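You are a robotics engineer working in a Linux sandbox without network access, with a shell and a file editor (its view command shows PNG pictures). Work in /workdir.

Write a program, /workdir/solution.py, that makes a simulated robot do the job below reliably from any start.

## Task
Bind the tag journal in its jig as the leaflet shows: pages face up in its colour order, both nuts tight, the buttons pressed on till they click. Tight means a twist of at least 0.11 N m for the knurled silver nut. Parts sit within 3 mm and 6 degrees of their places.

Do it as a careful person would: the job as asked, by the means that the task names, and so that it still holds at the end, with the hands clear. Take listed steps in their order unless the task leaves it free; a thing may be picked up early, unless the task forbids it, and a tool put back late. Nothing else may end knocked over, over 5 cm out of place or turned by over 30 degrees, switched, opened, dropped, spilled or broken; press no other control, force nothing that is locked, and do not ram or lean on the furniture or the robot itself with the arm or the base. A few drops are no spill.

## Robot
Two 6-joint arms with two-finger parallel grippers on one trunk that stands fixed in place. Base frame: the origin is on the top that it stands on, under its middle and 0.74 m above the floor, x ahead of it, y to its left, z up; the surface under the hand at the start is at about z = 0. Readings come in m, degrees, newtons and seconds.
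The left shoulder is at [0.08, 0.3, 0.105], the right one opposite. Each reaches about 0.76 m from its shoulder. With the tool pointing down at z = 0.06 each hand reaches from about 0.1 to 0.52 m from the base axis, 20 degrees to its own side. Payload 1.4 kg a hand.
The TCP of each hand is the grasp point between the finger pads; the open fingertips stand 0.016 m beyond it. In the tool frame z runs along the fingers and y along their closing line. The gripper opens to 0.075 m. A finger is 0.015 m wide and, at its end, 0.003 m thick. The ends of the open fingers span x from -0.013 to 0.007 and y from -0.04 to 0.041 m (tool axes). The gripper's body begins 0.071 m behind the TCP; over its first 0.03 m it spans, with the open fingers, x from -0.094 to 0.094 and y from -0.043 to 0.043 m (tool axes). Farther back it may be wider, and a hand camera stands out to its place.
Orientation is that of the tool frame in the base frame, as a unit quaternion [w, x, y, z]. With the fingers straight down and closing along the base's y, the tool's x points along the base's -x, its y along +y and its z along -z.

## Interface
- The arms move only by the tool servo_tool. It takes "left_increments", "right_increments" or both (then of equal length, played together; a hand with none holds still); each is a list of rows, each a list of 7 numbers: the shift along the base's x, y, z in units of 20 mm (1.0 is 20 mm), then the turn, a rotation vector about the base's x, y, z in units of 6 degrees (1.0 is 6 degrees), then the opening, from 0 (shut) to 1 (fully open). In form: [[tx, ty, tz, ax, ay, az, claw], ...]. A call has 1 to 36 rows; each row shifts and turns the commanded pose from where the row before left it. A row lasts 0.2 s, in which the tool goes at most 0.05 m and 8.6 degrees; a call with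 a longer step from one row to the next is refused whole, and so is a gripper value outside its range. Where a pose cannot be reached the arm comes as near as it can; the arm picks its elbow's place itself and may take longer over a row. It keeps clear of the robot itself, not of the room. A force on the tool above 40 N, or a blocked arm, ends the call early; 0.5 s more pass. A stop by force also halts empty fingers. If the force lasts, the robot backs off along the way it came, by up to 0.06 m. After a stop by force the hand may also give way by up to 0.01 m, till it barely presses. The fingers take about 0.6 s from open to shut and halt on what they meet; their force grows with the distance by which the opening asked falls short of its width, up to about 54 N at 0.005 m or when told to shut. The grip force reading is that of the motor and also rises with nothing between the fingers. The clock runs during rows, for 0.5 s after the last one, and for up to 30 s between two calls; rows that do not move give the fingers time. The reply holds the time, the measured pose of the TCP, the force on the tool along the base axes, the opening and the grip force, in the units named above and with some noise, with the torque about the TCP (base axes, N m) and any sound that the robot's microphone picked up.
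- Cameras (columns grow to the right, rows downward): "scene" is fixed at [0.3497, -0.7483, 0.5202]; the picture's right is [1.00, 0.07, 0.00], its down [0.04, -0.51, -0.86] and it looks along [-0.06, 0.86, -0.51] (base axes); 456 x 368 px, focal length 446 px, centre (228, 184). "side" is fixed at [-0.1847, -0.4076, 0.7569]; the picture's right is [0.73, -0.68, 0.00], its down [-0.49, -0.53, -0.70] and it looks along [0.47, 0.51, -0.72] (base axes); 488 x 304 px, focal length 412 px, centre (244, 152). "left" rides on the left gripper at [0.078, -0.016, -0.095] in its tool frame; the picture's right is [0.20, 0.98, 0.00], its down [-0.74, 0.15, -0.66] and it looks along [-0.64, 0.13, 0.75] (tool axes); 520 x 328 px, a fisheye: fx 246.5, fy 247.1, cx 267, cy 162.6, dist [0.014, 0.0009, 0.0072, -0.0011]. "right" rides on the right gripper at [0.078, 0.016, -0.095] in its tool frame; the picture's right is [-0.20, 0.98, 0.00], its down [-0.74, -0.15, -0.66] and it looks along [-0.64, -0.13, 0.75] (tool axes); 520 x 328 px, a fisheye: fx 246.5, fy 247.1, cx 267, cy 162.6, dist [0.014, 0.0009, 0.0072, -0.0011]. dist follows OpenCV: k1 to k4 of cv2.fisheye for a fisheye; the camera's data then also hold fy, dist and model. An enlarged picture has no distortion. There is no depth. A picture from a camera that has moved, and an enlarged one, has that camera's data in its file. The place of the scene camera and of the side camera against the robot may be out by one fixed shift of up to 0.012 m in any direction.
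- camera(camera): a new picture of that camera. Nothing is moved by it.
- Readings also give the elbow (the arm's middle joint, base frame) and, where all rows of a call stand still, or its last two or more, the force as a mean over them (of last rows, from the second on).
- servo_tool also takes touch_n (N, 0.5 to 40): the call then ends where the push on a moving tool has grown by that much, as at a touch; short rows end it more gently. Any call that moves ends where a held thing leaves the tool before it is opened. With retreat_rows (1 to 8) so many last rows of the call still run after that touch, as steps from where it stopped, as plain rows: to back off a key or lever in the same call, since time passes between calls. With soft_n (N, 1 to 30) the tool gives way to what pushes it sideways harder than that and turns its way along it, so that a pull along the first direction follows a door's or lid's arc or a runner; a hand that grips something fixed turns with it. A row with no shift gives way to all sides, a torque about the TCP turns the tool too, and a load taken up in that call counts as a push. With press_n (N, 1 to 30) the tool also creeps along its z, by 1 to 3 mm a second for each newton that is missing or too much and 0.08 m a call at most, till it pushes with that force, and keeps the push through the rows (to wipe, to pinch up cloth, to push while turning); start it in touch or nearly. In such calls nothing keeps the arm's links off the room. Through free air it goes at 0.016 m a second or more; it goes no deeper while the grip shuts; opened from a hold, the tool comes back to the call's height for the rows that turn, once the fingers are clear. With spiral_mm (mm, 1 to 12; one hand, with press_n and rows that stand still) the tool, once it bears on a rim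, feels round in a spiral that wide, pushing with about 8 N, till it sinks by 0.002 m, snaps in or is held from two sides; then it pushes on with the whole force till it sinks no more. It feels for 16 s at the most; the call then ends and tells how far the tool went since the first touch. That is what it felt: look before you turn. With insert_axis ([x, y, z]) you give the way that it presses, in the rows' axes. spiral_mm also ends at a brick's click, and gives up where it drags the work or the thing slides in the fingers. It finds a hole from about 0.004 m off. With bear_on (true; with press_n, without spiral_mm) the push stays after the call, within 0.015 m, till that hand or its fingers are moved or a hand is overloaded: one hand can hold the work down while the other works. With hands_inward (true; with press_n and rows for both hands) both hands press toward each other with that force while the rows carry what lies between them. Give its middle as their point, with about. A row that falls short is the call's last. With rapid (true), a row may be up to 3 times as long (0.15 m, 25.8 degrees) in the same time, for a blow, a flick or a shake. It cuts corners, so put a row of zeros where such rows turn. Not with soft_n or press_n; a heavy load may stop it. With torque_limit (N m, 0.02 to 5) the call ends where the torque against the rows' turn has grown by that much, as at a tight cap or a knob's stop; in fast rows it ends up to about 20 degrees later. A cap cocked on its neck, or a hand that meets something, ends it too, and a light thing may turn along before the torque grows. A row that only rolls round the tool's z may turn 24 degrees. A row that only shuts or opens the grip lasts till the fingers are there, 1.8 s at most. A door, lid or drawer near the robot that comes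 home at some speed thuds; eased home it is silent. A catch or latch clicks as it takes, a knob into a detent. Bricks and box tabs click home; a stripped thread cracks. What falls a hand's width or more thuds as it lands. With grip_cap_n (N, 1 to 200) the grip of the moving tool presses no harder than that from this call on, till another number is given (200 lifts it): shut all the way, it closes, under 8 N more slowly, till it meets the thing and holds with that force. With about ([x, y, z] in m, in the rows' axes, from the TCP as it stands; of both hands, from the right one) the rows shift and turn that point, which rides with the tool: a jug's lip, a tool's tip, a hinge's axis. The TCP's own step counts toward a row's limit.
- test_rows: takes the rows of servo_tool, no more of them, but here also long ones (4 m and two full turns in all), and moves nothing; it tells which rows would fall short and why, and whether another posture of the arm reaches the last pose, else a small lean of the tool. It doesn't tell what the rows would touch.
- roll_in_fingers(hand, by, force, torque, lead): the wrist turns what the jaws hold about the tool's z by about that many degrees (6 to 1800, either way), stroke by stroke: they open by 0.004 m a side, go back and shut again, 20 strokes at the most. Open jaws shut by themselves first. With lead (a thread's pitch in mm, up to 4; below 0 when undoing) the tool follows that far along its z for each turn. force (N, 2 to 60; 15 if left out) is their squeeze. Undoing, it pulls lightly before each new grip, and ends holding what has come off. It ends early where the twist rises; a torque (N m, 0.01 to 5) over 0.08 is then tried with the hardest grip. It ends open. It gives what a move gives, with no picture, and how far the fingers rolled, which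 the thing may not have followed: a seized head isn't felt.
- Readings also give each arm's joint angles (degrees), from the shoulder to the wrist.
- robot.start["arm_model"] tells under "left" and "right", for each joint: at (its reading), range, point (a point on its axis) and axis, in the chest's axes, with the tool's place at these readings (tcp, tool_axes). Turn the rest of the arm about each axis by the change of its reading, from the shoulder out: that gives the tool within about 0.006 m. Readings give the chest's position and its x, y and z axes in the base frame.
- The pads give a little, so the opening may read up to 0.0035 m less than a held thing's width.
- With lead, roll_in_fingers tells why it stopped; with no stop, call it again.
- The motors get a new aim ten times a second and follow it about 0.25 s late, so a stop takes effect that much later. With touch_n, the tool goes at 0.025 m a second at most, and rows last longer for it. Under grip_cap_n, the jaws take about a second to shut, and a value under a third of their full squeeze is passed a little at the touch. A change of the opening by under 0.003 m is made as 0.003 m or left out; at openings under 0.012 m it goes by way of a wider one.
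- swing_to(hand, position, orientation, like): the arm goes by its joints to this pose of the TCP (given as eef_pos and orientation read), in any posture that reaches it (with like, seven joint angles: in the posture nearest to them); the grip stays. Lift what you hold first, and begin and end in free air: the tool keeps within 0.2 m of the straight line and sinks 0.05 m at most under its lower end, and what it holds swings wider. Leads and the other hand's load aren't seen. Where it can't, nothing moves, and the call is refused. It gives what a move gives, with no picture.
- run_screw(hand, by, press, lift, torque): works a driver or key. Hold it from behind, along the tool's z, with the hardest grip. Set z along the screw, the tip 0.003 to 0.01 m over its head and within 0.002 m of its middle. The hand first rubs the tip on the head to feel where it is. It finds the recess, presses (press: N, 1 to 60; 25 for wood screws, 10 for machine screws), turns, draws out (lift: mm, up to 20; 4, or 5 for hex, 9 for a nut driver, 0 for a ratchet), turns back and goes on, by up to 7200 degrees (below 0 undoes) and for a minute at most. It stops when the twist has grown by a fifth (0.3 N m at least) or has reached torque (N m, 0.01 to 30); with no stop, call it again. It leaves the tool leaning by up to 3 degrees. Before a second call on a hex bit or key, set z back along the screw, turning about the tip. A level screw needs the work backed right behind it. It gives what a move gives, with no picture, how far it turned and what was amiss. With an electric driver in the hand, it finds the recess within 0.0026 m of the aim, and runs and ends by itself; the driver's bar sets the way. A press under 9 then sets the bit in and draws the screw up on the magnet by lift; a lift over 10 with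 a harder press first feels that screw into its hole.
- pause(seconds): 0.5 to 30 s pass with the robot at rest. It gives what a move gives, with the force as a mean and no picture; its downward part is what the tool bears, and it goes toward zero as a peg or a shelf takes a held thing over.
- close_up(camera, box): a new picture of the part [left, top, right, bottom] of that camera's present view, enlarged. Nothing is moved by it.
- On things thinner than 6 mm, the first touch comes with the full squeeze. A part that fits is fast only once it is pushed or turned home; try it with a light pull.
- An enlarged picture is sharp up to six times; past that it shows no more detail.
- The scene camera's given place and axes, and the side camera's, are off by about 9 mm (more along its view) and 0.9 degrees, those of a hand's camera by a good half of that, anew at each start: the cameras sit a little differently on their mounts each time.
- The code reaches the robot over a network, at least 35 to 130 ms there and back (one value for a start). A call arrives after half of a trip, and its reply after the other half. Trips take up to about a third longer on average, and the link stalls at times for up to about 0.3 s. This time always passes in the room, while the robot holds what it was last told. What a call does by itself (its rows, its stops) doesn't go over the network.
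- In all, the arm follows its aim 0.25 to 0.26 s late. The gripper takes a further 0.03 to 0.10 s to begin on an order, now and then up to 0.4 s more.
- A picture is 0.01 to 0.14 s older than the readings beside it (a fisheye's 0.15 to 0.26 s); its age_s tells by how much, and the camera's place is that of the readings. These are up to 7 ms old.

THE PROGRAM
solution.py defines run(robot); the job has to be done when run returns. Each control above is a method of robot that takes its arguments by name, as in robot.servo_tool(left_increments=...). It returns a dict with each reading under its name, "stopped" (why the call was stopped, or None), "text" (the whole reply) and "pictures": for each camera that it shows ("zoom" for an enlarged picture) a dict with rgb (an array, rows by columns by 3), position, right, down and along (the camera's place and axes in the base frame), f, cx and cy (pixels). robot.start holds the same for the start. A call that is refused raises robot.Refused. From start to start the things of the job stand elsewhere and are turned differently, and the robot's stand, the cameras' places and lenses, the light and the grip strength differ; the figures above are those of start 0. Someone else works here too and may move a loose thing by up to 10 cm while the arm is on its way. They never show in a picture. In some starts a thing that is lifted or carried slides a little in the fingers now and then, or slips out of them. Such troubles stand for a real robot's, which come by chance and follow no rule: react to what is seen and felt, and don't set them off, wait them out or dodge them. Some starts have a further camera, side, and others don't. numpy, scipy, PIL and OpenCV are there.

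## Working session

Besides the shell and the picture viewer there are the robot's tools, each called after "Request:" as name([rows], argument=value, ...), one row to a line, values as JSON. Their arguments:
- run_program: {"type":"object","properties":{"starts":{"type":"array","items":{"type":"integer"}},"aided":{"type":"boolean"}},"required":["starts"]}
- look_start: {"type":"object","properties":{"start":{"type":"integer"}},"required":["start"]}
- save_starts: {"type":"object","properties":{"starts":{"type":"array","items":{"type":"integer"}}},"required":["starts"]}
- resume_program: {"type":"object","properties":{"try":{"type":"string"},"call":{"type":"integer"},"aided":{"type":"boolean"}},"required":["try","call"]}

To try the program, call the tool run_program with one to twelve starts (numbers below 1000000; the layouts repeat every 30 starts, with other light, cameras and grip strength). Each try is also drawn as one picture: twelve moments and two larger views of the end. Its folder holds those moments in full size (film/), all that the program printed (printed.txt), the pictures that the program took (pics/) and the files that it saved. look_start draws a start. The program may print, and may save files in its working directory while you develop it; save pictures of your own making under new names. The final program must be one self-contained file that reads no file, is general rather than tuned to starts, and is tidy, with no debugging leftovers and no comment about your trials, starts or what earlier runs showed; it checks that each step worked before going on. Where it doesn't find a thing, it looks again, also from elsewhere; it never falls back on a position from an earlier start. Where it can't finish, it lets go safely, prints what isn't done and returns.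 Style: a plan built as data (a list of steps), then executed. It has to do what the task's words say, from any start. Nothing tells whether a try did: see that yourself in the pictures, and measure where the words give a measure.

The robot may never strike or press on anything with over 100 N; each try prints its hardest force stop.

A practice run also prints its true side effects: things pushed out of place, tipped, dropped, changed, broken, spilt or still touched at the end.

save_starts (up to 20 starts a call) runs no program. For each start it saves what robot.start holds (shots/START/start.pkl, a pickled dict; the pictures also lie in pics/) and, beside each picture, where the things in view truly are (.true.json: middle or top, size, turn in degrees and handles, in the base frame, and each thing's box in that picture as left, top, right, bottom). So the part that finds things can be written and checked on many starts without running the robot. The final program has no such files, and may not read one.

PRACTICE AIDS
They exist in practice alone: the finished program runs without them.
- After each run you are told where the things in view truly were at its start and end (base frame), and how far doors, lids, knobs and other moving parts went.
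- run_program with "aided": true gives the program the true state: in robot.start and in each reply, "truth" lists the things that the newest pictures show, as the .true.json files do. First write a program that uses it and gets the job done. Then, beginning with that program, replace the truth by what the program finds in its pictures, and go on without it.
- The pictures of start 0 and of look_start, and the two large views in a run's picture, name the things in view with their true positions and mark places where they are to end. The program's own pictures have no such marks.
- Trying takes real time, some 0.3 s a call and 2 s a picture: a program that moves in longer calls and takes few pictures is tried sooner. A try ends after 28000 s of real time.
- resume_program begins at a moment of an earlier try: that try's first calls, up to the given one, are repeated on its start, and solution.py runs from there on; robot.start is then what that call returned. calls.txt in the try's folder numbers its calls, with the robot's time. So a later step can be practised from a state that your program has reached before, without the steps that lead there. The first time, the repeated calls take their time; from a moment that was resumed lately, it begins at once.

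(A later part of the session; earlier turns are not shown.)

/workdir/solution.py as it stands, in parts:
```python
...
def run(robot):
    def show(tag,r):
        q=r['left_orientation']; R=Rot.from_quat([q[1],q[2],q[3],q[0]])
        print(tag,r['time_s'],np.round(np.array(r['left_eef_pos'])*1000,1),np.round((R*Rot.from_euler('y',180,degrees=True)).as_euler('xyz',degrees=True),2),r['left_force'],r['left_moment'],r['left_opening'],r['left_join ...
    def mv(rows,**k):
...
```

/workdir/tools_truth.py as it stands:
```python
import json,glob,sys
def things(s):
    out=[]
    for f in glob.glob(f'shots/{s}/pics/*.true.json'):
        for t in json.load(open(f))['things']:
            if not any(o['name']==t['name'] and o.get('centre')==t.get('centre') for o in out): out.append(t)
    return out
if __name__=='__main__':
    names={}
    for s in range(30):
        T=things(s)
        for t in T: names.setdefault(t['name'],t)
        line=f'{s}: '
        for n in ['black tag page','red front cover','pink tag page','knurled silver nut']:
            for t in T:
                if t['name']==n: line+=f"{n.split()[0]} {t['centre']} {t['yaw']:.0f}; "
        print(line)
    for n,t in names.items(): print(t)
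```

View /workdir/pics/m.png

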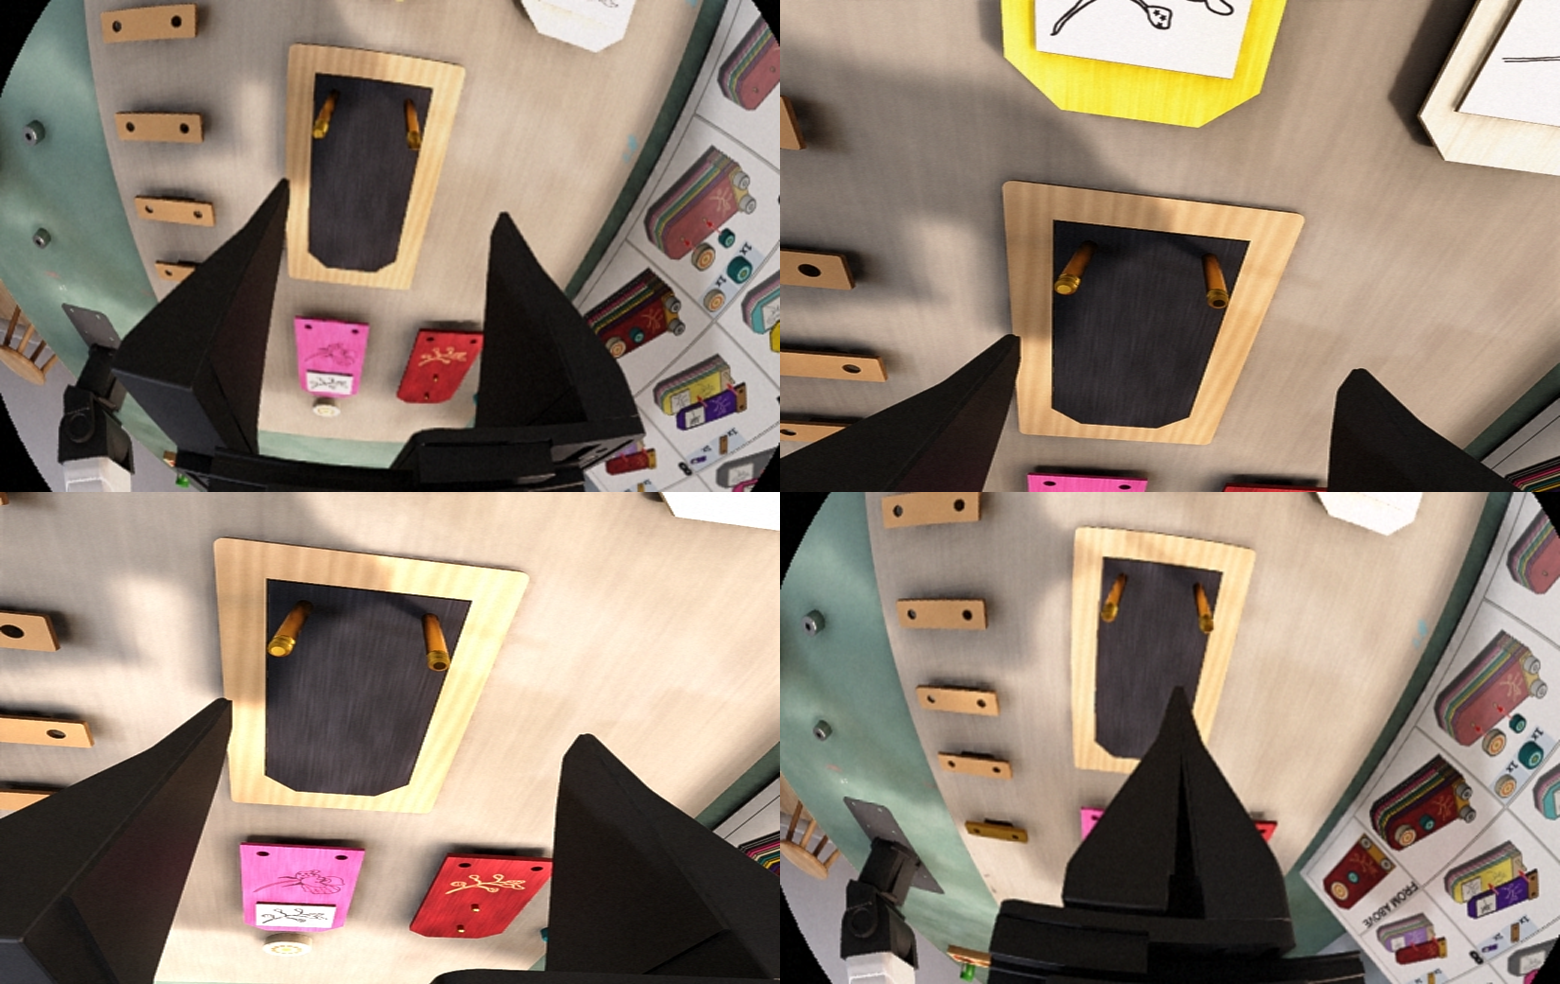

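```bash
cd /workdir; df -h . | tail -1; mkdir -p src; cat > src/a_core.py <<'E'
import itertools

import cv2
import numpy as np
from scipy import ndimage
from scipy.spatial.transform import Rotation

MM = 0.001
DEG = np.pi / 180
EX, EY, EZ = np.eye(3)


class Trouble(Exception):
    """A step did not work out."""


# ---------------------------------------------------------------- poses (4 x 4 matrices)

def unit(v):
    return v / np.linalg.norm(v, axis=-1, keepdims=True)


def turn(vector):
    return cv2.Rodrigues(np.asarray(vector, float))[0]


def turn_vector(rotation):
    return Rotation.from_matrix(rotation).as_rotvec()


def pose(position=(0, 0, 0), rotation=np.eye(3)):
    T = np.eye(4)
    T[:3, :3], T[:3, 3] = rotation, position
    return T


def flat_pose(x, y, z, yaw):
    return pose((x, y, z), turn(EZ * yaw))


def inverse(T):
    return pose(-T[:3, :3].T @ T[:3, 3], T[:3, :3].T)


def apply(T, points):
    return np.asarray(points) @ T[:3, :3].T + T[:3, 3]


def shifted(T, shift):
    return pose(T[:3, 3] + shift, T[:3, :3])


def nudged(T, step):
    """T, shifted by step[:3] and turned about its own origin by step[3:] (outer axes)."""
    return pose(T[:3, 3] + step[:3], turn(step[3:]) @ T[:3, :3])


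def between(A, B):
    """The step with which nudged() takes A to B."""
    return np.r_[B[:3, 3] - A[:3, 3], turn_vector(B[:3, :3] @ A[:3, :3].T)]


def yaw_of(T):
    return np.arctan2(T[1, 0], T[0, 0])


def wrapped(angle):
    return (angle + np.pi) % (2 * np.pi) - np.pi


def hand_down(heading, lean=0.0, side_lean=0.0):
    """Tool axes with the fingers down, the camera's side towards heading, the wrist leant that way."""
    return turn(EZ * heading) @ turn(EX * side_lean) @ turn(EY * lean) @ np.diag([1.0, -1.0, -1.0])


# ---------------------------------------------------------------- pictures

class Picture:
    """One picture with its lens. Points are given in the camera's own frame."""

    def __init__(self, data):
        self.rgb = np.asarray(data["rgb"])
        self.size = np.array(self.rgb.shape[1::-1])
        self.focal = np.array([data["f"], data.get("fy", data["f"])], float)
        self.centre = np.array([data["cx"], data["cy"]], float) - 0.5
        self.dist = np.asarray(data["dist"], float) if data.get("model") == "fisheye" else None
        axes = np.column_stack([data["right"], data["down"], data["along"]])
        self.read = pose(data["position"], Rotation.from_matrix(axes).as_matrix())

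    def _bent(self, angle):
        return angle * np.polyval(np.r_[self.dist[::-1], 1.0], angle ** 2)

    def project(self, points):
        xy, z = points[..., :2], points[..., 2:]
        if self.dist is None:
            return xy / np.maximum(z, 1e-4) * self.focal + self.centre
        radius = np.maximum(np.linalg.norm(xy, axis=-1, keepdims=True), 1e-9)
        return xy / radius * self._bent(np.minimum(np.arctan2(radius, z), 1.9)) * self.focal + self.centre

    def rays(self, pixels):
        xy = (np.asarray(pixels, float) - self.centre) / self.focal
        if self.dist is None:
            return unit(np.concatenate([xy, np.ones_like(xy[..., :1])], -1))
        bent = np.maximum(np.linalg.norm(xy, axis=-1, keepdims=True), 1e-9)
        table = np.linspace(0, 1.9, 400)
        angle = np.interp(bent, self._bent(table), table)
        return np.concatenate([xy / bent * np.sin(angle), np.cos(angle)], -1)

    def shows(self, pixels, margin=2):
        inside = np.all((pixels >= margin) & (pixels <= self.size - 1 - margin), axis=-1)
        if self.dist is not None:
            inside &= np.linalg.norm((pixels - self.centre) / self.focal, axis=-1) < 1.05
        return inside


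# ---------------------------------------------------------------- one arm's links

class Chain:
    """Forward and inverse kinematics, from the robot's own arm model."""

    def __init__(self, model, chest):
        self.used = [i for i, axis in enumerate(model["axis"]) if np.any(axis)]
        self.at = np.array(model["at"])[self.used] * DEG
        self.limits = np.array(model["range"])[self.used] * DEG
        self.points = np.array(model["point"])[self.used] + chest
        self.axes = unit(np.array(model["axis"], float)[self.used])
        axes = Rotation.from_matrix(np.array(model["tool_axes"]).T).as_matrix()
        self.tool = pose(np.array(model["tcp"]) + chest, axes)

    def forward(self, joints):
        """The tool's pose, and its step (as in nudged) for each joint's turn."""
        T, axes, points = np.eye(4), [], []
        for angle, axis, point in zip(joints - self.at, self.axes, self.points):
            axes.append(T[:3, :3] @ axis)
            points.append(apply(T, point))
            rotation = turn(axis * angle)
            T = T @ pose(point - rotation @ point, rotation)
        T = T @ self.tool
        return T, np.hstack([np.cross(axes, T[:3, 3] - np.array(points)), axes]).T

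    def joints_for(self, T):
        """Joint angles, elbow up, that bring the tool to T, or None beyond the arm's length."""
        base, shoulder, elbow, wrist, knuckle, spindle = self.points
        hub = spindle + self.axes[5] * ((knuckle - spindle) @ self.axes[5])
        move = T @ inverse(self.tool)
        side = self.axes[1]
        ahead = np.cross(side, EZ)

        def angle(axis, a, b):
            return np.arctan2(axis @ np.cross(a, b), a @ b - (a @ axis) * (b @ axis))

        q0 = angle(self.axes[0], ahead, apply(move, hub) - base)
        back = turn(-self.axes[0] * q0)
        goal, rotation = base + back @ (apply(move, hub) - base), back @ move[:3, :3]
        spin = rotation @ self.axes[5]
        pitch = angle(side, self.axes[5], spin)
        pitched = turn(side * pitch)
        q4 = angle(self.axes[4], self.axes[5], pitched.T @ spin)
        q5 = angle(self.axes[5], side, turn(-self.axes[4] * q4) @ pitched.T @ rotation @ side)
        span = goal - pitched @ (hub - wrist) - shoulder
        upper, fore = elbow - shoulder, wrist - elbow
        a, b = np.linalg.norm(upper), np.linalg.norm(fore)
        cosine = (span @ span - a * a - b * b) / (2 * a * b)
        if abs(cosine) > 1:
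            return None
        q2 = np.arccos(cosine) - angle(side, upper, fore)
        q1 = angle(side, upper + turn(side * q2) @ fore, span)
        return self.at + np.array([q0, q1, q2, pitch - q1 - q2, q4, q5])

    def slack(self, T):
        """How far the joint nearest to its end is from it at the pose T (below 0: out of reach)."""
        joints = self.joints_for(T)
        if joints is None:
            return -1.0
        return min((joints - self.limits[:, 0]).min(), (self.limits[:, 1] - joints).min())
E
cat > src/dev_rec.py <<'E'

import pickle, time
class Recorder:
    def __init__(self, robot, jpeg=False):
        self._r = robot; self.start = robot.start; self.Refused = robot.Refused
        self.jpeg = jpeg
        self.log = [('start', {}, self._pack(robot.start))]
    def _pack(self, r):
        out = {k: v for k, v in r.items() if k != 'pictures'}
        out['pictures'] = {}
        for k, p in r.get('pictures', {}).items():
            q = {a: b for a, b in p.items() if a != 'rgb'}
            im = np.ascontiguousarray(np.asarray(p['rgb'])[..., ::-1])
            q['png'] = (cv2.imencode('.jpg', im, [cv2.IMWRITE_JPEG_QUALITY, 96, cv2.IMWRITE_JPEG_SAMPLING_FACTOR, cv2.IMWRITE_JPEG_SAMPLING_FACTOR_444]) if self.jpeg else cv2.imencode('.png', im))[1].tobytes()
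            out['pictures'][k] = q
        return out
    def __getattr__(self, name):
        f = getattr(self._r, name)
        def call(**kw):
            try:
                r = f(**kw)
            except self.Refused as e:
                self.log.append((name, kw, {'refused': str(e), 'pictures': {}}))
                raise
            self.log.append((name, kw, self._pack(r)))
            return r
        return call
    def note(self, **kw):
        self.log[-1][2].setdefault('notes', []).append(kw)
    def dump(self):
        pickle.dump(self.log, open('log.pkl', 'wb'))
E
cat > dev.py <<'E'
import pickle, glob, sys, os, cv2, numpy as np
np.set_printoptions(suppress=True, linewidth=170, precision=2)
def load(run):
    d = run if os.path.isdir(str(run)) else glob.glob(f'/workdir/runs/{int(run):03d}_*')[0]
    return pickle.load(open(d + '/log.pkl', 'rb'))
def pic(entry, key=None):
    ps = entry[2]['pictures']; p = dict(ps[key] if key else list(ps.values())[0])
    p['rgb'] = cv2.imdecode(np.frombuffer(p['png'], np.uint8), 1)[..., ::-1].copy()
    return p
def sheet(ims, cols, name='m', scale=1.0):
    ims = [cv2.resize(np.ascontiguousarray(i), None, fx=scale, fy=scale, interpolation=cv2.INTER_CUBIC if scale > 1 else cv2.INTER_AREA) for i in ims]
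    h = max(i.shape[0] for i in ims); w = max(i.shape[1] for i in ims)
    ims = [cv2.copyMakeBorder(i, 0, h - i.shape[0], 0, w - i.shape[1], cv2.BORDER_CONSTANT) for i in ims]
    while len(ims) % cols: ims.append(ims[0] * 0)
    cv2.imwrite(f'/workdir/pics/{name}.png', np.vstack([np.hstack(ims[i:i + cols]) for i in range(0, len(ims), cols)])[..., ::-1])
def label(im, text):
    im = np.ascontiguousarray(im)
    cv2.putText(im, text, (4, 16), 0, 0.5, (0, 0, 0), 3); cv2.putText(im, text, (4, 16), 0, 0.5, (255, 255, 0), 1)
    return im
E
python3 - <<'E'
import pickle
from dev import *
exec(open('src/a_core.py').read())
d=pickle.load(open('shots/0/start.pkl','rb'))
for s in ['left','right']:
    c=Chain(d['arm_model'][s],np.array(d['chest position']))
    rng=np.random.default_rng(0)
    for i in range(4):
        q=c.at+rng.normal(size=6)*0.4
        T,J=c.forward(q); print((c.joints_for(T)-q)/DEG)
c=Chain(d['arm_model']['left'],np.array(d['chest position']))
print(c.joints_for(pose([.3576,.0178,.0994],hand_down(90.65*DEG)))/DEG)
print(c.tool*1000, Rotation.from_quat(np.roll(d['left_orientation'],-1)).as_matrix()*1000)
for s in range(0,30,3):
    d=pickle.load(open(f'shots/{s}/start.pkl','rb'))
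    for h in ['left','right']:
        p=Picture(d['pictures'][h]); T=pose(d[h+'_eef_pos'],Rotation.from_quat(np.roll(d[h+'_orientation'],-1)).as_matrix())
        X=inverse(T)@p.read
        print(s,h,list(d['pictures']),X[:3,3]*1000,turn_vector(X[:3,:3])/DEG,p.focal,p.centre,p.dist*1000,p.size, d['arm_model'][h]['point'][0])
E
```

```text
/dev/vda        252G  1.5G   80G   2% /
[ 0. -0.  0. -0. -0.  0.]
[ 0. -0.  0. -0.  0.  0.]
[ 0. -0.  0. -0.  0.  0.]
[ 0.  0. -0. -0. -0.  0.]
[ 0.  0. -0.  0. -0.  0.]
[ 0. -0.  0.  0.  0.  0.]
[ 0. -0. -0.  0.  0.  0.]
[ 0.  0. -0.  0. -0.  0.]
[ 47.58  40.63  55.32  84.04  90.   -41.77]
[[-999.98   -5.69    3.61  398.4 ]
 [  -5.71  999.97   -5.04  297.1 ]
 [  -3.59   -5.06 -999.98  129.8 ]
 [   0.      0.      0.   1000.  ]] [[-999.97   -5.99    4.02]
 [  -6.01  999.96   -5.99]
 [  -3.98   -6.01 -999.97]]
0 left ['scene', 'right', 'left', 'side'] [ 77.42 -16.5  -93.61] [-34.46 -27.95  74.71] [246.5 247.1] [266.5 162.1] [14.   0.9  7.2 -1.1] [520 328] [0.06, 0.3, -0.0409]
0 right ['scene', 'right', 'left', 'side'] [ 78.38  16.35 -94.36] [-29.59 -36.28  96.77] [246.5 247.1] [266.5 162.1] [14.   0.9  7.2 -1.1] [520 328] [0.06, -0.3, -0.0409]
3 left ['scene', 'right', 'left', 'side'] [ 77.23 -16.61 -93.84] [-34.37 -28.06  74.69] [246.5 247.1] [266.5 162.1] [14.   0.9  7.2 -1.1] [520 328] [0.06, 0.3, -0.0409]
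3 right ['scene', 'right', 'left', 'side'] [ 78.62  15.9  -94.35] [-29.55 -36.32  96.73] [246.5 247.1] [266.5 162.1] [14.   0.9  7.2 -1.1] [520 328] [0.06, -0.3, -0.0409]
6 left ['scene', 'right', 'left', 'side'] [ 78.62 -15.6  -93.65] [-34.33 -27.93  74.77] [246.5 247.1] [266.5 162.1] [14.   0.9  7.2 -1.1] [520 328] [0.06, 0.3, -0.0409]
6 right ['scene', 'right', 'left', 'side'] [ 77.12  16.94 -94.34] [-29.41 -36.23  96.9 ] [246.5 247.1] [266.5 162.1] [14.   0.9  7.2 -1.1] [520 328] [0.06, -0.3, -0.0409]
9 left ['scene', 'right', 'left', 'side'] [ 78.39 -16.75 -93.31] [-34.37 -27.86  74.73] [246.5 247.1] [266.5 162.1] [14.   0.9  7.2 -1.1] [520 328] [0.06, 0.3, -0.0409]
9 right ['scene', 'right', 'left', 'side'] [ 78.56  16.85 -94.24] [-29.52 -36.23  96.82] [246.5 247.1] [266.5 162.1] [14.   0.9  7.2 -1.1] [520 328] [0.06, -0.3, -0.0409]
12 left ['scene', 'right', 'left', 'side'] [ 76.95 -15.61 -93.86] [-34.32 -27.91  74.84] [246.5 247.1] [266.5 162.1] [14.   0.9  7.2 -1.1] [520 328] [0.06, 0.3, -0.0409]
12 right ['scene', 'right', 'left', 'side'] [ 78.27  15.4  -94.  ] [-29.6  -36.28  96.73] [246.5 247.1] [266.5 162.1] [14.   0.9  7.2 -1.1] [520 328] [0.06, -0.3, -0.0409]
15 left ['scene', 'right', 'left', 'side'] [ 77.35 -15.89 -93.73] [-34.27 -27.9   74.74] [246.5 247.1] [266.5 162.1] [14.   0.9  7.2 -1.1] [520 328] [0.06, 0.3, -0.0409]
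15 right ['scene', 'right', 'left', 'side'] [ 78.29  15.65 -94.32] [-29.47 -36.23  96.72] [246.5 247.1] [266.5 162.1] [14.   0.9  7.2 -1.1] [520 328] [0.06, -0.3, -0.0409]
18 left ['scene', 'right', 'left', 'side'] [ 77.37 -16.4  -93.49] [-34.44 -28.01  74.79] [246.5 247.1] [266.5 162.1] [14.   0.9  7.2 -1.1] [520 328] [0.06, 0.3, -0.0409]
18 right ['scene', 'right', 'left', 'side'] [ 78.67  15.93 -94.44] [-29.58 -36.28  96.73] [246.5 247.1] [266.5 162.1] [14.   0.9  7.2 -1.1] [520 328] [0.06, -0.3, -0.0409]
21 left ['scene', 'right', 'left', 'side'] [ 77.59 -16.46 -93.85] [-34.14 -27.9   74.87] [246.5 247.1] [266.5 162.1] [14.   0.9  7.2 -1.1] [520 328] [0.06, 0.3, -0.0409]
21 right ['scene', 'right', 'left', 'side'] [ 78.52  16.19 -94.32] [-29.26 -36.29  96.8 ] [246.5 247.1] [266.5 162.1] [14.   0.9  7.2 -1.1] [520 328] [0.06, -0.3, -0.0409]
24 left ['scene', 'right', 'left', 'side'] [ 78.22 -16.65 -94.03] [-34.51 -27.87  74.72] [246.5 247.1] [266.5 162.1] [14.   0.9  7.2 -1.1] [520 328] [0.06, 0.3, -0.0409]
24 right ['scene', 'right', 'left', 'side'] [ 78.14  16.39 -94.43] [-29.58 -36.17  96.8 ] [246.5 247.1] [266.5 162.1] [14.   0.9  7.2 -1.1] [520 328] [0.06, -0.3, -0.0409]
27 left ['scene', 'right', 'left', 'side'] [ 77.71 -16.5  -94.16] [-34.39 -27.93  74.86] [246.5 247.1] [266.5 162.1] [14.   0.9  7.2 -1.1] [520 328] [0.06, 0.3, -0.0409]
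27 right ['scene', 'right', 'left', 'side'] [ 78.18  16.15 -94.56] [-29.46 -36.2   96.93] [246.5 247.1] [266.5 162.1] [14.   0.9  7.2 -1.1] [520 328] [0.06, -0.3, -0.0409]
```

```bash
cd /workdir; cat > src/exp_arm.py <<'E'

class Arm:
    def __init__(self, robot, side):
        self.robot, self.side = robot, side
        self.chain = Chain(robot.start["arm_model"][side], np.array(robot.start["chest position"]))
        self.take(robot.start)
        self.aim = self.read.copy()
        self.claw = 1.0
    def take(self, reply):
        self.reply = reply
        s = self.side
        self.read = pose(reply[s + "_eef_pos"], Rotation.from_quat(np.roll(reply[s + "_orientation"], -1)).as_matrix())
        self.joints = np.array(reply[s + "_joint angles"])[self.chain.used] * DEG
    def move(self, T, speed=30 * MM, rate=7 * DEG, rest=1, **kw):
        step = between(self.aim, T)
        n = int(max(1, np.ceil(np.linalg.norm(step[:3]) / speed), np.ceil(np.linalg.norm(step[3:]) / rate)))
        rows = [[*map(float, step[:3] / n / 0.02), *map(float, step[3:] / n / (6 * DEG)), self.claw]] * n + [[0] * 6 + [self.claw]] * rest
        self.take(self.robot.servo_tool(**{self.side + "_increments": rows}, **kw))
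        self.aim = T.copy()
        if self.reply["stopped"]:
            print("stopped", self.reply["stopped"]); self.aim = self.read.copy()
E
cat > src/exp1.py <<'E'

def run(robot):
    robot = Recorder(robot)
    try:
        for side, s in (("left", 1), ("right", -1)):
            arm = Arm(robot, side)
            home = arm.aim.copy()
            for x, y, z, h, l, sl in [(.35,.25,.13,110,0,0),(.25,.25,.13,90,0,0),(.25,.25,.07,90,0,0),(.33,.3,.07,90,0,0),(.42,.2,.08,90,0,0),(.34,.15,.13,90,0,0),(.34,.15,.13,90,15,0),(.34,.15,.11,90,-12,0),(.34,.15,.12,90,0,-12),(.24,.1,.07,90,0,0),(.24,0,.07,90,0,0),(.24,-.1,.09,90,10,0),(.35,-.1,.11,90,15,0),(.35,0.0,.11,90,0,0),(.35,0.05,.10,90,0,0),(.3,0.05,.12,130,0,0),(.25,0.1,.12,180,0,0),(.2,.2,.1,180,0,0),(.25,.25,.12,220,0,0),(.3,.25,.12,270,0,0)]:
                T = pose((x, s * y, z), hand_down(s * h * DEG, l * DEG, s * sl * DEG))
                if arm.chain.slack(T) < 0:
                    print('skip', side, x, y, z, h, l, sl, arm.chain.slack(T) / DEG); continue
                arm.move(T)
                robot.camera(camera=side)
                if z < .105: robot.close_up(camera=side, box=[150, 30, 380, 170])
                if (x, y) == (.35, 0.05):
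                    for c in (0.5, 0, 1):
                        arm.claw = c; arm.move(T); robot.close_up(camera=side, box=[170, 80, 360, 190])
            arm.move(home)
    finally:
        robot.dump()
E
cat src/a_core.py src/dev_rec.py src/exp_arm.py src/exp1.py > solution.py
```

```text
(no output)
```

Request:
run_program(starts=[0,2,3])

```text
start 0: the program ran to its end; ended at 83 s after 102 calls; force stops 0; side effects: none; picture: runs/006_start0/film.png
truly, at the start (base frame, m): black tag page middle [0.243, 0.295, 0.02], turned -90.0 degrees; brown spacer strip middle [0.233, 0.18, 0.019], turned -90.0 degrees; pink tag page middle [0.338, -0.195, 0.02], turned -90.0 degrees; brown spacer strip middle [0.233, 0.124, 0.019], turned -90.0 degrees; cream tag page middle [0.433, 0.145, 0.02], turned -90.0 degrees; brown spacer strip middle [0.233, 0.068, 0.019], turned -90.0 degrees; teal tag page middle [0.338, 0.295, 0.02], turned -90.0 degrees; brown spacer strip middle [0.233, 0.012, 0.019], turned -90.0 degrees; yellow tag page middle [0.338, 0.145, 0.02], turned -90.0 degrees; brown spacer strip middle [0.233, -0.044, 0.019], turned -90.0 degrees; purple tag page middle [0.433, 0.295, 0.02], turned -90.0 degrees; brown spacer strip middle [0.233, -0.1, 0.019], turned -90.0 degrees; red front cover middle [0.433, -0.195, 0.022], turned -90.0 degrees; brass binding bar middle [0.233, -0.18, 0.019], turned -90.0 degrees; knurled silver nut middle [0.11, 0.001, 0.006], turned 85.0 degrees; knurled silver nut middle [0.065, -0.1, 0.006], turned 15.0 degrees
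truly, at the end (base frame, m): black tag page middle [0.243, 0.295, 0.02], turned -90.0 degrees; brown spacer strip middle [0.233, 0.18, 0.019], turned -90.0 degrees; pink tag page middle [0.338, -0.195, 0.02], turned -90.0 degrees; brown spacer strip middle [0.233, 0.124, 0.019], turned -90.0 degrees; cream tag page middle [0.433, 0.145, 0.02], turned -90.0 degrees; brown spacer strip middle [0.233, 0.068, 0.019], turned -90.0 degrees; teal tag page middle [0.338, 0.295, 0.02], turned -90.0 degrees; brown spacer strip middle [0.233, 0.012, 0.019], turned -90.0 degrees; yellow tag page middle [0.338, 0.145, 0.02], turned -90.0 degrees; brown spacer strip middle [0.233, -0.044, 0.019], turned -90.0 degrees; purple tag page middle [0.433, 0.295, 0.02], turned -90.0 degrees; brown spacer strip middle [0.233, -0.1, 0.019], turned -90.0 degrees; red front cover middle [0.433, -0.195, 0.022], turned -90.0 degrees; brass binding bar middle [0.233, -0.18, 0.019], turned -90.0 degrees; knurled silver nut middle [0.11, 0.001, 0.006], turned 85.0 degrees; knurled silver nut middle [0.065, -0.1, 0.006], turned 15.0 degrees
skip left 0.35 -0.1 0.11 90 15 0 -57.29577951308232
skip left 0.35 0.0 0.11 90 0 0 -1.0044868134381741
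skip right 0.35 -0.1 0.11 90 15 0 -57.29577951308232
skip right 0.35 0.0 0.11 90 0 0 -1.0403010358522107

start 2: the program ran to its end; ended at 83 s after 102 calls; force stops 0; side effects: none; picture: runs/006_start2/film.png
truly, at the start (base frame, m): black tag page middle [0.243, 0.245, 0.02], turned -90.0 degrees; brown spacer strip middle [0.233, 0.13, 0.019], turned -90.0 degrees; pink tag page middle [0.338, -0.245, 0.02], turned -90.0 degrees; brown spacer strip middle [0.233, 0.074, 0.019], turned -90.0 degrees; cream tag page middle [0.433, 0.095, 0.02], turned -90.0 degrees; brown spacer strip middle [0.233, 0.018, 0.019], turned -90.0 degrees; teal tag page middle [0.338, 0.245, 0.02], turned -90.0 degrees; brown spacer strip middle [0.233, -0.038, 0.019], turned -90.0 degrees; yellow tag page middle [0.338, 0.095, 0.02], turned -90.0 degrees; brown spacer strip middle [0.233, -0.094, 0.019], turned -90.0 degrees; purple tag page middle [0.433, 0.245, 0.02], turned -90.0 degrees; brown spacer strip middle [0.233, -0.15, 0.019], turned -90.0 degrees; red front cover middle [0.433, -0.245, 0.022], turned -90.0 degrees; brass binding bar middle [0.233, -0.23, 0.019], turned -90.0 degrees; knurled silver nut middle [0.164, -0.076, 0.006], turned -64.0 degrees; knurled silver nut middle [0.132, -0.256, 0.006], turned -108.0 degrees
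truly, at the end (base frame, m): black tag page middle [0.243, 0.245, 0.02], turned -90.0 degrees; brown spacer strip middle [0.233, 0.13, 0.019], turned -90.0 degrees; pink tag page middle [0.338, -0.245, 0.02], turned -90.0 degrees; brown spacer strip middle [0.233, 0.074, 0.019], turned -90.0 degrees; cream tag page middle [0.433, 0.095, 0.02], turned -90.0 degrees; brown spacer strip middle [0.233, 0.018, 0.019], turned -90.0 degrees; teal tag page middle [0.338, 0.245, 0.02], turned -90.0 degrees; brown spacer strip middle [0.233, -0.038, 0.019], turned -90.0 degrees; yellow tag page middle [0.338, 0.095, 0.02], turned -90.0 degrees; brown spacer strip middle [0.233, -0.094, 0.019], turned -90.0 degrees; purple tag page middle [0.433, 0.245, 0.02], turned -90.0 degrees; brown spacer strip middle [0.233, -0.15, 0.019], turned -90.0 degrees; red front cover middle [0.433, -0.245, 0.022], turned -90.0 degrees; brass binding bar middle [0.233, -0.23, 0.019], turned -90.0 degrees; knurled silver nut middle [0.164, -0.076, 0.006], turned -64.0 degrees; knurled silver nut middle [0.132, -0.256, 0.006], turned -108.0 degrees
skip left 0.35 -0.1 0.11 90 15 0 -57.29577951308232
skip left 0.35 0.0 0.11 90 0 0 -1.0776692250906441
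skip right 0.35 -0.1 0.11 90 15 0 -57.29577951308232
skip right 0.35 0.0 0.11 90 0 0 -1.0460505844788577

start 3: the program ran to its end; ended at 89 s after 102 calls; force stops 0; side effects: none; picture: runs/006_start3/film.png
truly, at the start (base frame, m): black tag page middle [0.243, 0.195, 0.02], turned -90.0 degrees; brown spacer strip middle [0.233, 0.08, 0.019], turned -90.0 degrees; pink tag page middle [0.338, -0.295, 0.02], turned -90.0 degrees; brown spacer strip middle [0.233, 0.024, 0.019], turned -90.0 degrees; cream tag page middle [0.433, 0.045, 0.02], turned -90.0 degrees; brown spacer strip middle [0.233, -0.032, 0.019], turned -90.0 degrees; teal tag page middle [0.338, 0.195, 0.02], turned -90.0 degrees; brown spacer strip middle [0.233, -0.088, 0.019], turned -90.0 degrees; yellow tag page middle [0.338, 0.045, 0.02], turned -90.0 degrees; brown spacer strip middle [0.233, -0.144, 0.019], turned -90.0 degrees; purple tag page middle [0.433, 0.195, 0.02], turned -90.0 degrees; brown spacer strip middle [0.233, -0.2, 0.019], turned -90.0 degrees; red front cover middle [0.433, -0.295, 0.022], turned -90.0 degrees; brass binding bar middle [0.233, -0.28, 0.019], turned -90.0 degrees; knurled silver nut middle [0.165, -0.077, 0.006], turned 3.0 degrees; knurled silver nut middle [0.109, -0.183, 0.006], turned 52.0 degrees
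truly, at the end (base frame, m): black tag page middle [0.243, 0.195, 0.02], turned -90.0 degrees; brown spacer strip middle [0.233, 0.08, 0.019], turned -90.0 degrees; pink tag page middle [0.338, -0.295, 0.02], turned -90.0 degrees; brown spacer strip middle [0.233, 0.024, 0.019], turned -90.0 degrees; cream tag page middle [0.433, 0.045, 0.02], turned -90.0 degrees; brown spacer strip middle [0.233, -0.032, 0.019], turned -90.0 degrees; teal tag page middle [0.338, 0.195, 0.02], turned -90.0 degrees; brown spacer strip middle [0.233, -0.088, 0.019], turned -90.0 degrees; yellow tag page middle [0.338, 0.045, 0.02], turned -90.0 degrees; brown spacer strip middle [0.233, -0.144, 0.019], turned -90.0 degrees; purple tag page middle [0.433, 0.195, 0.02], turned -90.0 degrees; brown spacer strip middle [0.233, -0.2, 0.019], turned -90.0 degrees; red front cover middle [0.433, -0.295, 0.022], turned -90.0 degrees; brass binding bar middle [0.233, -0.28, 0.019], turned -90.0 degrees; knurled silver nut middle [0.165, -0.077, 0.006], turned 3.0 degrees; knurled silver nut middle [0.109, -0.183, 0.006], turned 52.0 degrees
skip left 0.35 -0.1 0.11 90 15 0 -57.29577951308232
skip left 0.35 0.0 0.11 90 0 0 -1.0229889025369905
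skip right 0.35 -0.1 0.11 90 15 0 -57.29577951308232
skip right 0.35 0.0 0.11 90 0 0 -1.0980765396173684
```

```bash
cd /workdir; python3 - <<'E'
from dev import *
L=load('runs/006_start2')
ims=[label(pic(e)['rgb'],str(i)) for i,e in enumerate(L) if e[0]=='close_up']
print(len(ims))
sheet(ims[:12],3)
E
```

```text
22
```

View /workdir/pics/m.png

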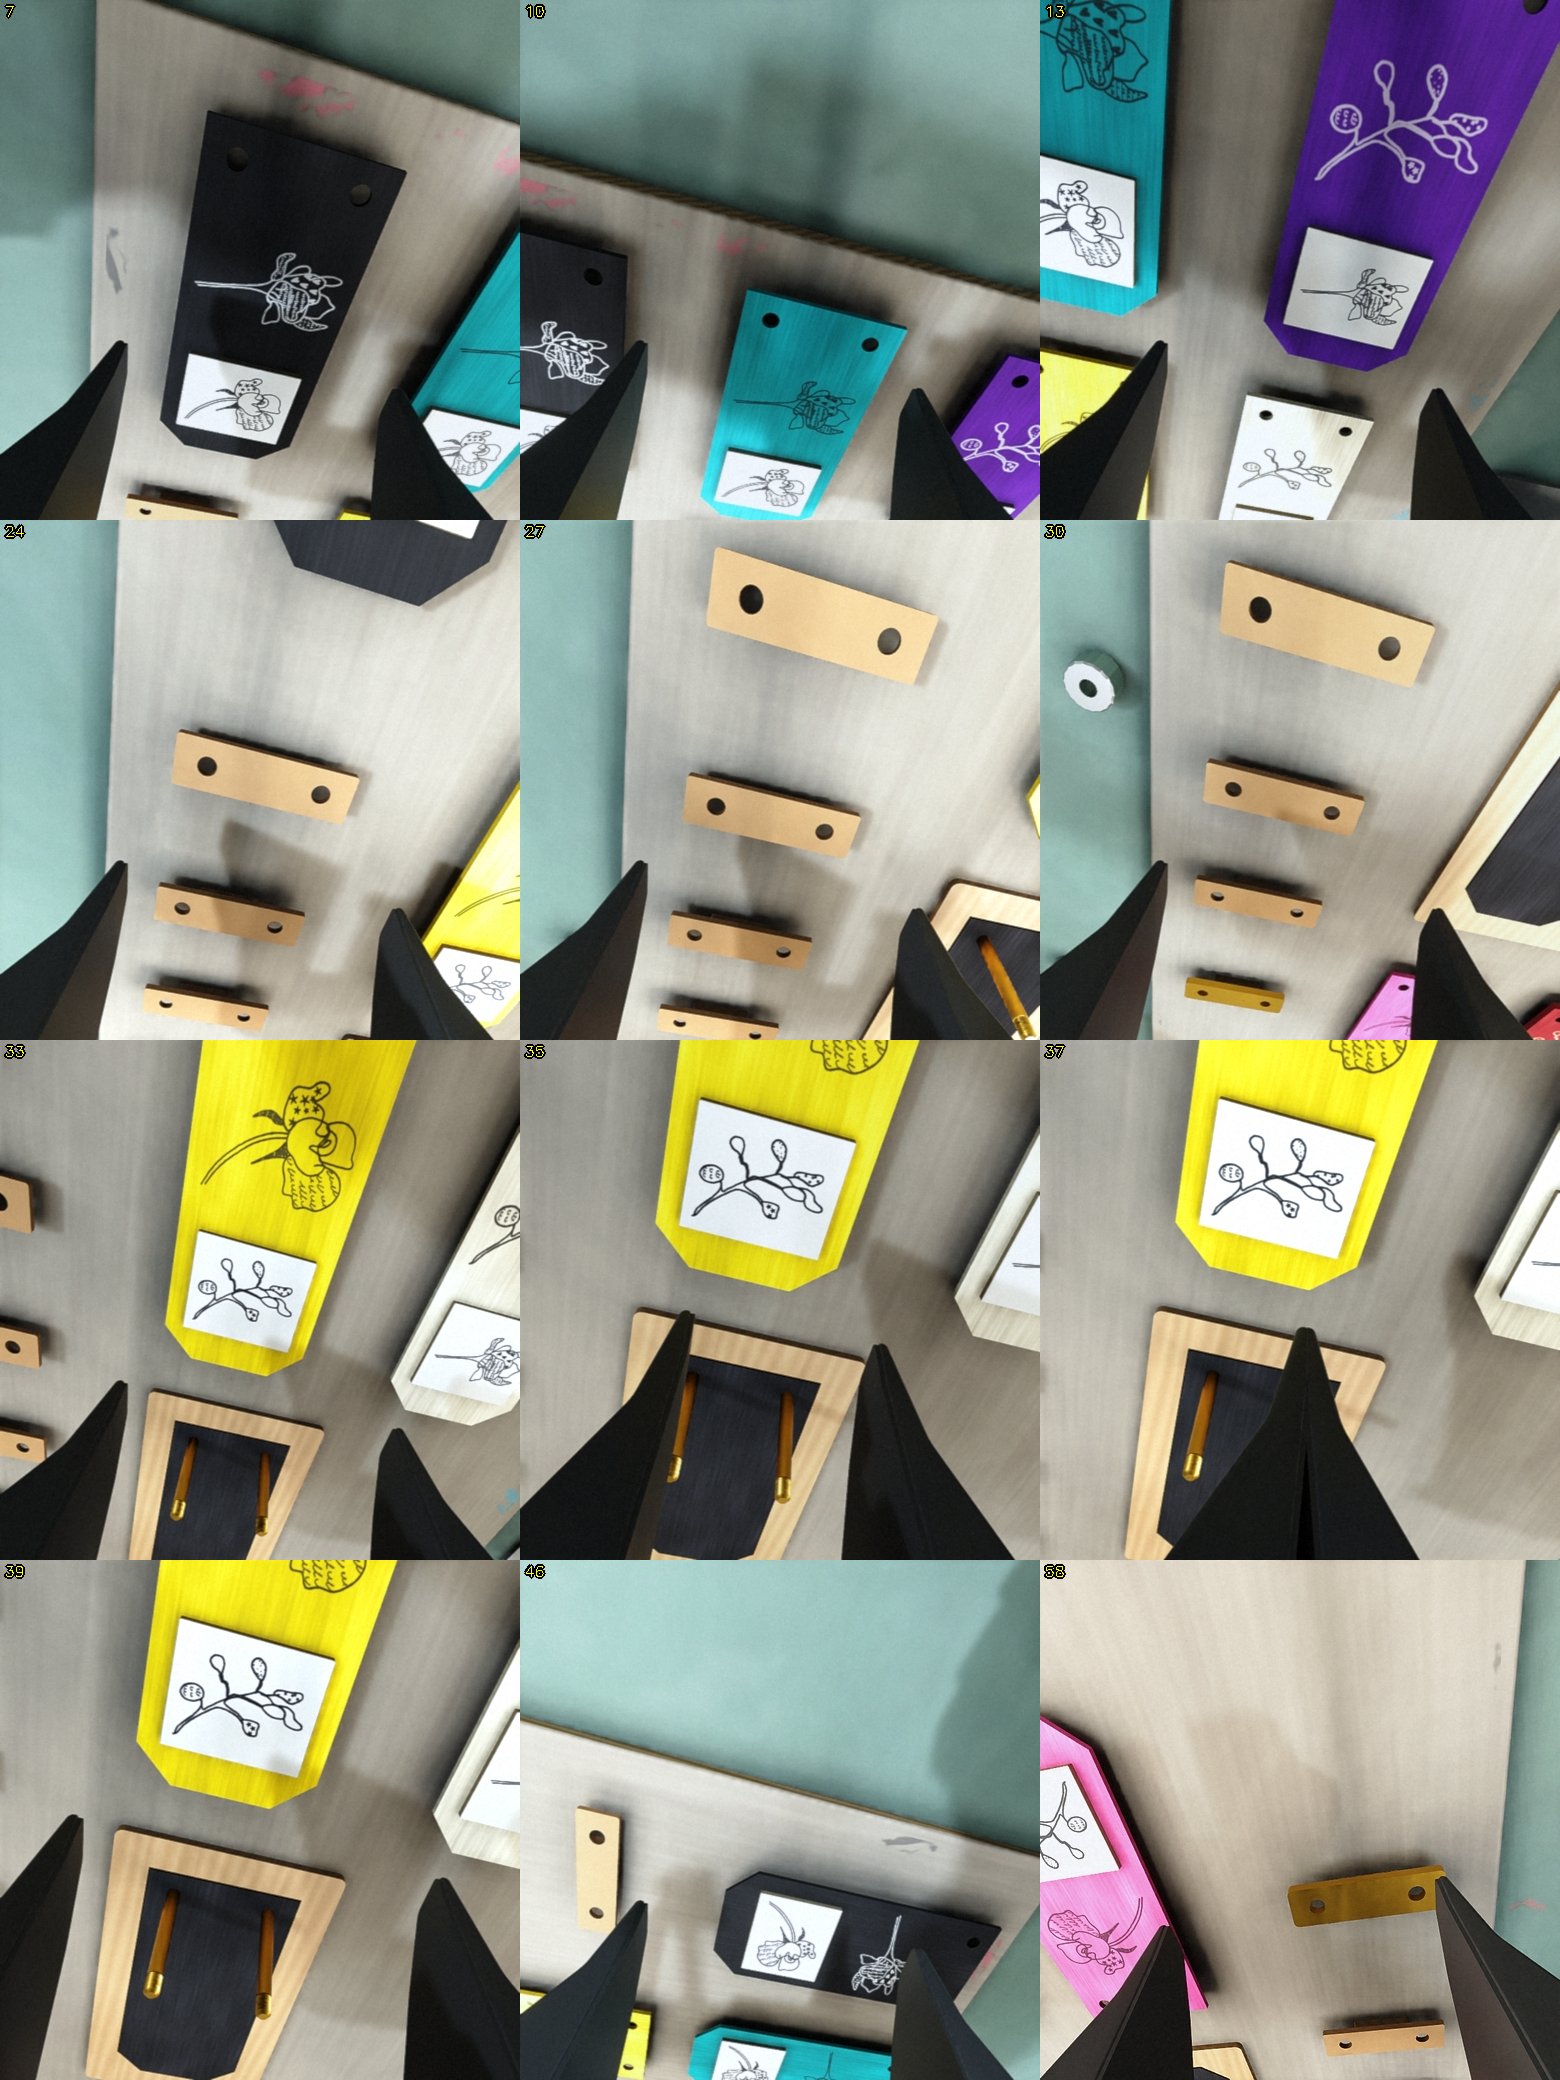

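```bash
cd /workdir; cat > off1.py <<'E'
# offline: geometry + true camera poses from the known layout
from dev import *
exec(open('src/a_core.py').read())
from tools_truth import things
def outline(c,z,step=3*MM,gap=1.5*MM,n=None):
    c=np.asarray(c,float); P=[];D=[]
    for k,(a,b) in enumerate(zip(c,np.roll(c,-1,0))):
        L=np.linalg.norm(b-a); m=n[k]
        t=np.linspace(gap/L,1-gap/L,m)[:,None]
        P.append(np.c_[a+(b-a)*t,np.full(m,z)]); D.append(np.tile(np.r_[(b-a)/L,0],(m,1)))
    return np.vstack(P),np.vstack(D)
def ring(x,y,z,r,n=12):
    a=np.arange(n)*2*np.pi/n
    return np.c_[x+r*np.cos(a),y+r*np.sin(a),np.full(n,z)],np.c_[-np.sin(a),np.cos(a),0*a]
G0=dict(tp=4,cx=12,cy=12,hx=8,hy=18,hr=3,c0=68,c1=108,cw=22,ct=2,ts=3,tb=4,tc=4,jx=105,jy=-262,jz=13,f0=12,f1=12,fw=40,bz=13,ph=66,pr=2.5,shr=3,sw=8,sl=28,pw=28)
def model(G,b,eye):
    g={k:v*MM for k,v in G.items()}; out=[]
    def add(T,PD,thick,tag):
        P,D=PD; P=apply(T,P); D=D@T[:3,:3].T
        out.append((P,D,np.full(len(P),thick),[tag]*len(P)))
    def tag(z): return outline([(0,-g['pw']),(0,g['pw']),(-.125+g['cx'],g['pw']),(-.125,g['pw']-g['cy']),(-.125,-g['pw']+g['cy']),(-.125+g['cx'],-g['pw'])],z,n=[14,26,4,8,4,26])
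    def rect(x0,x1,w,z,n): return outline([(x1,-w),(x1,w),(x0,w),(x0,-w)],z,n=n*2,gap=2.5*MM)
    for dx,dy,k in [(0,0,'p'),(.095,0,'p'),(.19,0,'p'),(.095,-.15,'p'),(.19,-.15,'p'),(.095,-.49,'p'),(.19,-.49,'c')]:
        T=flat_pose(b[0]+dx,b[1]+dy+.0625,.017,np.pi/2); t=g['t'+k]
        add(T,tag(t),t,'page')
        for s in(-1,1): add(T,ring(-g['hx'],s*g['hy'],t,g['hr']),0,'hole')
        if k=='p': add(T,rect(-g['c1'],-g['c0'],g['cw'],t+g['ct'],[10,10]),g['ct'],'card')
    for dy,k in [(-.115-.056*i,'s') for i in range(6)]+[(-.475,'b')]:
        T=flat_pose(b[0]-.01,b[1]+dy,.017,np.pi/2); t=g['t'+k]
        add(T,rect(-g['sw'],g['sw'],g['sl'],t,[14,4]),t,'strip')
        for s in(-1,1): add(T,ring(0,s*g['hy'],t,g['shr']),0,'shole')
    T=flat_pose(b[0]+g['jx'],b[1]+g['jy'],0,np.pi/2)
    add(T,tag(g['bz']),0,'back')
    add(T,rect(-.125-g['f1'],g['f0'],g['fw'],g['jz'],[16,30]),.004,'frame')
    e=apply(inverse(T),eye)
    for s in(-1,1):
        c=np.array([-g['hx'],s*g['hy'],0]); side=unit(np.cross(EZ,e-c))
        for u in(-1,1):
            z=np.linspace(.018,.055,10)[:,None]
            add(T,(c+u*side*g['pr']+z*EZ,np.tile(EZ*u,(10,1))),0,'post')
    return [np.concatenate(x) for x in zip(*out)]
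def field(rgb,k=6,s=1.0):
    im=cv2.GaussianBlur(rgb.astype(np.float32),(0,0),s)
    gx=cv2.Sobel(im,-1,1,0,scale=1/8);gy=cv2.Sobel(im,-1,0,1,scale=1/8)
    xx,yy,xy=(gx*gx).sum(2),(gy*gy).sum(2),(gx*gy).sum(2)
    return np.dstack([xx-yy,2*xy])/(xx+yy+k*k)[...,None]
def samp(im,p): 
    p=p.astype(np.float32); return cv2.remap(im,p[...,0],p[...,1],cv2.INTER_LINEAR)
def proj(p,C,P,D):
    W=inverse(C); u=p.project(apply(W,P)); t=unit(p.project(apply(W,P+D*1e-4))-u+1e-12)
    return u,np.c_[t[:,1],-t[:,0]]
def coarse(p,C,P,D,rng=7,st=.5,blur=2):
    F=cv2.GaussianBlur(field(p.rgb),(0,0),blur*p.focal[0]/250); best=(-1,None)
    u,n=proj(p,C,P,D); ok=p.shows(u,-20)&(np.linalg.norm(P-C[:3,3],axis=1)<.4); P=P[ok][::2];D=D[ok][::2]
    if len(P)<10: return C
    Q=apply(inverse(C),P); a=np.arange(-rng,rng+.01,st)*DEG
    for rz in np.arange(-rng,rng+.01,2*st)*DEG:
        C1=C@pose(rotation=turn(EZ*rz)); u,n=proj(p,C1,P,D); w=np.c_[n[:,0]**2-n[:,1]**2,2*n[:,0]*n[:,1]]
        Q=apply(inverse(C1),P); v=np.array([(x,y,0) for x in a for y in a]); R=Rotation.from_rotvec(v).as_matrix()
        sc=(samp(F,p.project(np.einsum('nj,kji->kni',Q,R)))*w).sum((1,2)); i=sc.argmax()
        if sc[i]>best[0]: best=(sc[i],C1@pose(rotation=R[i]))
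    return best[1]
def match(p,im,C,M,sig):
    P,D,th,tags=M; u,n=proj(p,C,P,D)
    facing=(np.cross(D,EZ)*(C[:3,3]-P)).sum(1)>0
    ub,_=proj(p,C,P-th[:,None]*EZ,D); h=np.abs(((ub-u)*n).sum(1))*facing
    ok=p.shows(u,4)&(np.linalg.norm(P-C[:3,3],axis=1)<.4)&(apply(inverse(C),P)[:,2]>.02)
    if sig<2.1: ok&=(h<.5)|(h>4)
    R=int(3*sig+2); s=np.arange(-R,R+.01,.5); t=np.c_[n[:,1],-n[:,0]]
    pr=sum(samp(im,u[:,None]+n[:,None]*s[None,:,None]+k*t[:,None]) for k in(-1.5,0,1.5))/3
    g=np.linalg.norm(pr[:,2:]-pr[:,:-2],axis=2); s=s[1:-1]
    a,b,c=g[:,:-2],g[:,1:-1],g[:,2:]; s=s[1:-1]
    val=((b>=a)&(b>c))*b*b/(b*b+100)*np.exp(-s*s/2/sig**2); j=val.argmax(1); i=np.arange(len(j))
    d=s[j]+.25*(a[i,j]-c[i,j])/np.minimum(a[i,j]-2*b[i,j]+c[i,j],-1e-6)
    w=ok*(val[i,j]>.02)*b[i,j]**2/(b[i,j]**2+100)/(1+(d/(sig*.5))**2)**2
    return u+n*np.where(w>0,d,0)[:,None],n,w
def resid(p,C,P,tgt,n): return ((p.project(apply(inverse(C),P))-tgt)*n).sum(1)
def fit(p,C,G,b,sigs):
    im=cv2.GaussianBlur(p.rgb.astype(np.float32),(0,0),.8)
    for sig in sigs:
        M=model(G,b,C[:3,3])
        for it in range(3):
            tgt,n,w=match(p,im,C,M,sig); r=resid(p,C,M[0],tgt,n)
            J=np.array([(resid(p,nudged(C,e*1e-5),M[0],tgt,n)-r)/1e-5 for e in np.eye(6)]).T
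            J[w==0]=0; r[w==0]=0
            H=J.T@(J*w[:,None])+np.diag([1e5]*3+[1e3]*3); C=nudged(C,-np.linalg.solve(H,J.T@(w*r)))
    return C,(M,tgt,n,w,r,J,H)
def draw(p,C,M,w=None,k=2):
    im=cv2.resize(p.rgb,None,fx=k,fy=k,interpolation=cv2.INTER_CUBIC); u,n=proj(p,C,M[0],M[1])
    for i,(x,y) in enumerate((u+.5)*k-.5):
        if abs(x)<5000 and abs(y)<5000: cv2.circle(im,(int(x*8),int(y*8)),10,(0,255,0) if w is None or w[i]>.3 else (255,0,0),-1,cv2.LINE_AA,3)
    return im
if __name__=='__main__':
    L=load('runs/006_start2'); b=[.243,.245]; ims=[]
    for i in (2,15,26,32):
        while L[i][0]!='camera': i+=1
        p=Picture(pic(L[i])); M=model(G0,b,p.read[:3,3])
        C=coarse(p,p.read,M[0],M[1]); C,X=fit(p,C,G0,b,[6,4,3,2,1.5]); d=between(p.read,C); print(i,d[:3]/MM,d[3:]/DEG,X[3].sum())
        ims.append(draw(p,C,X[0],X[3]))
    sheet(ims,2,scale=.9)
E
python3 off1.py
```

```text
2 [-5.85  3.52 -2.89] [-0.18  1.86  3.09] 291.88483372259907
15 [-4.33  6.57 -4.75] [0.42 1.87 2.75] 286.3718288953394
26 [ 2.23 -1.52  2.03] [2.13 3.44 2.97] 137.16656205447515
32 [-2.86  7.84 -5.3 ] [0.97 1.88 2.93] 266.2321222664101
```

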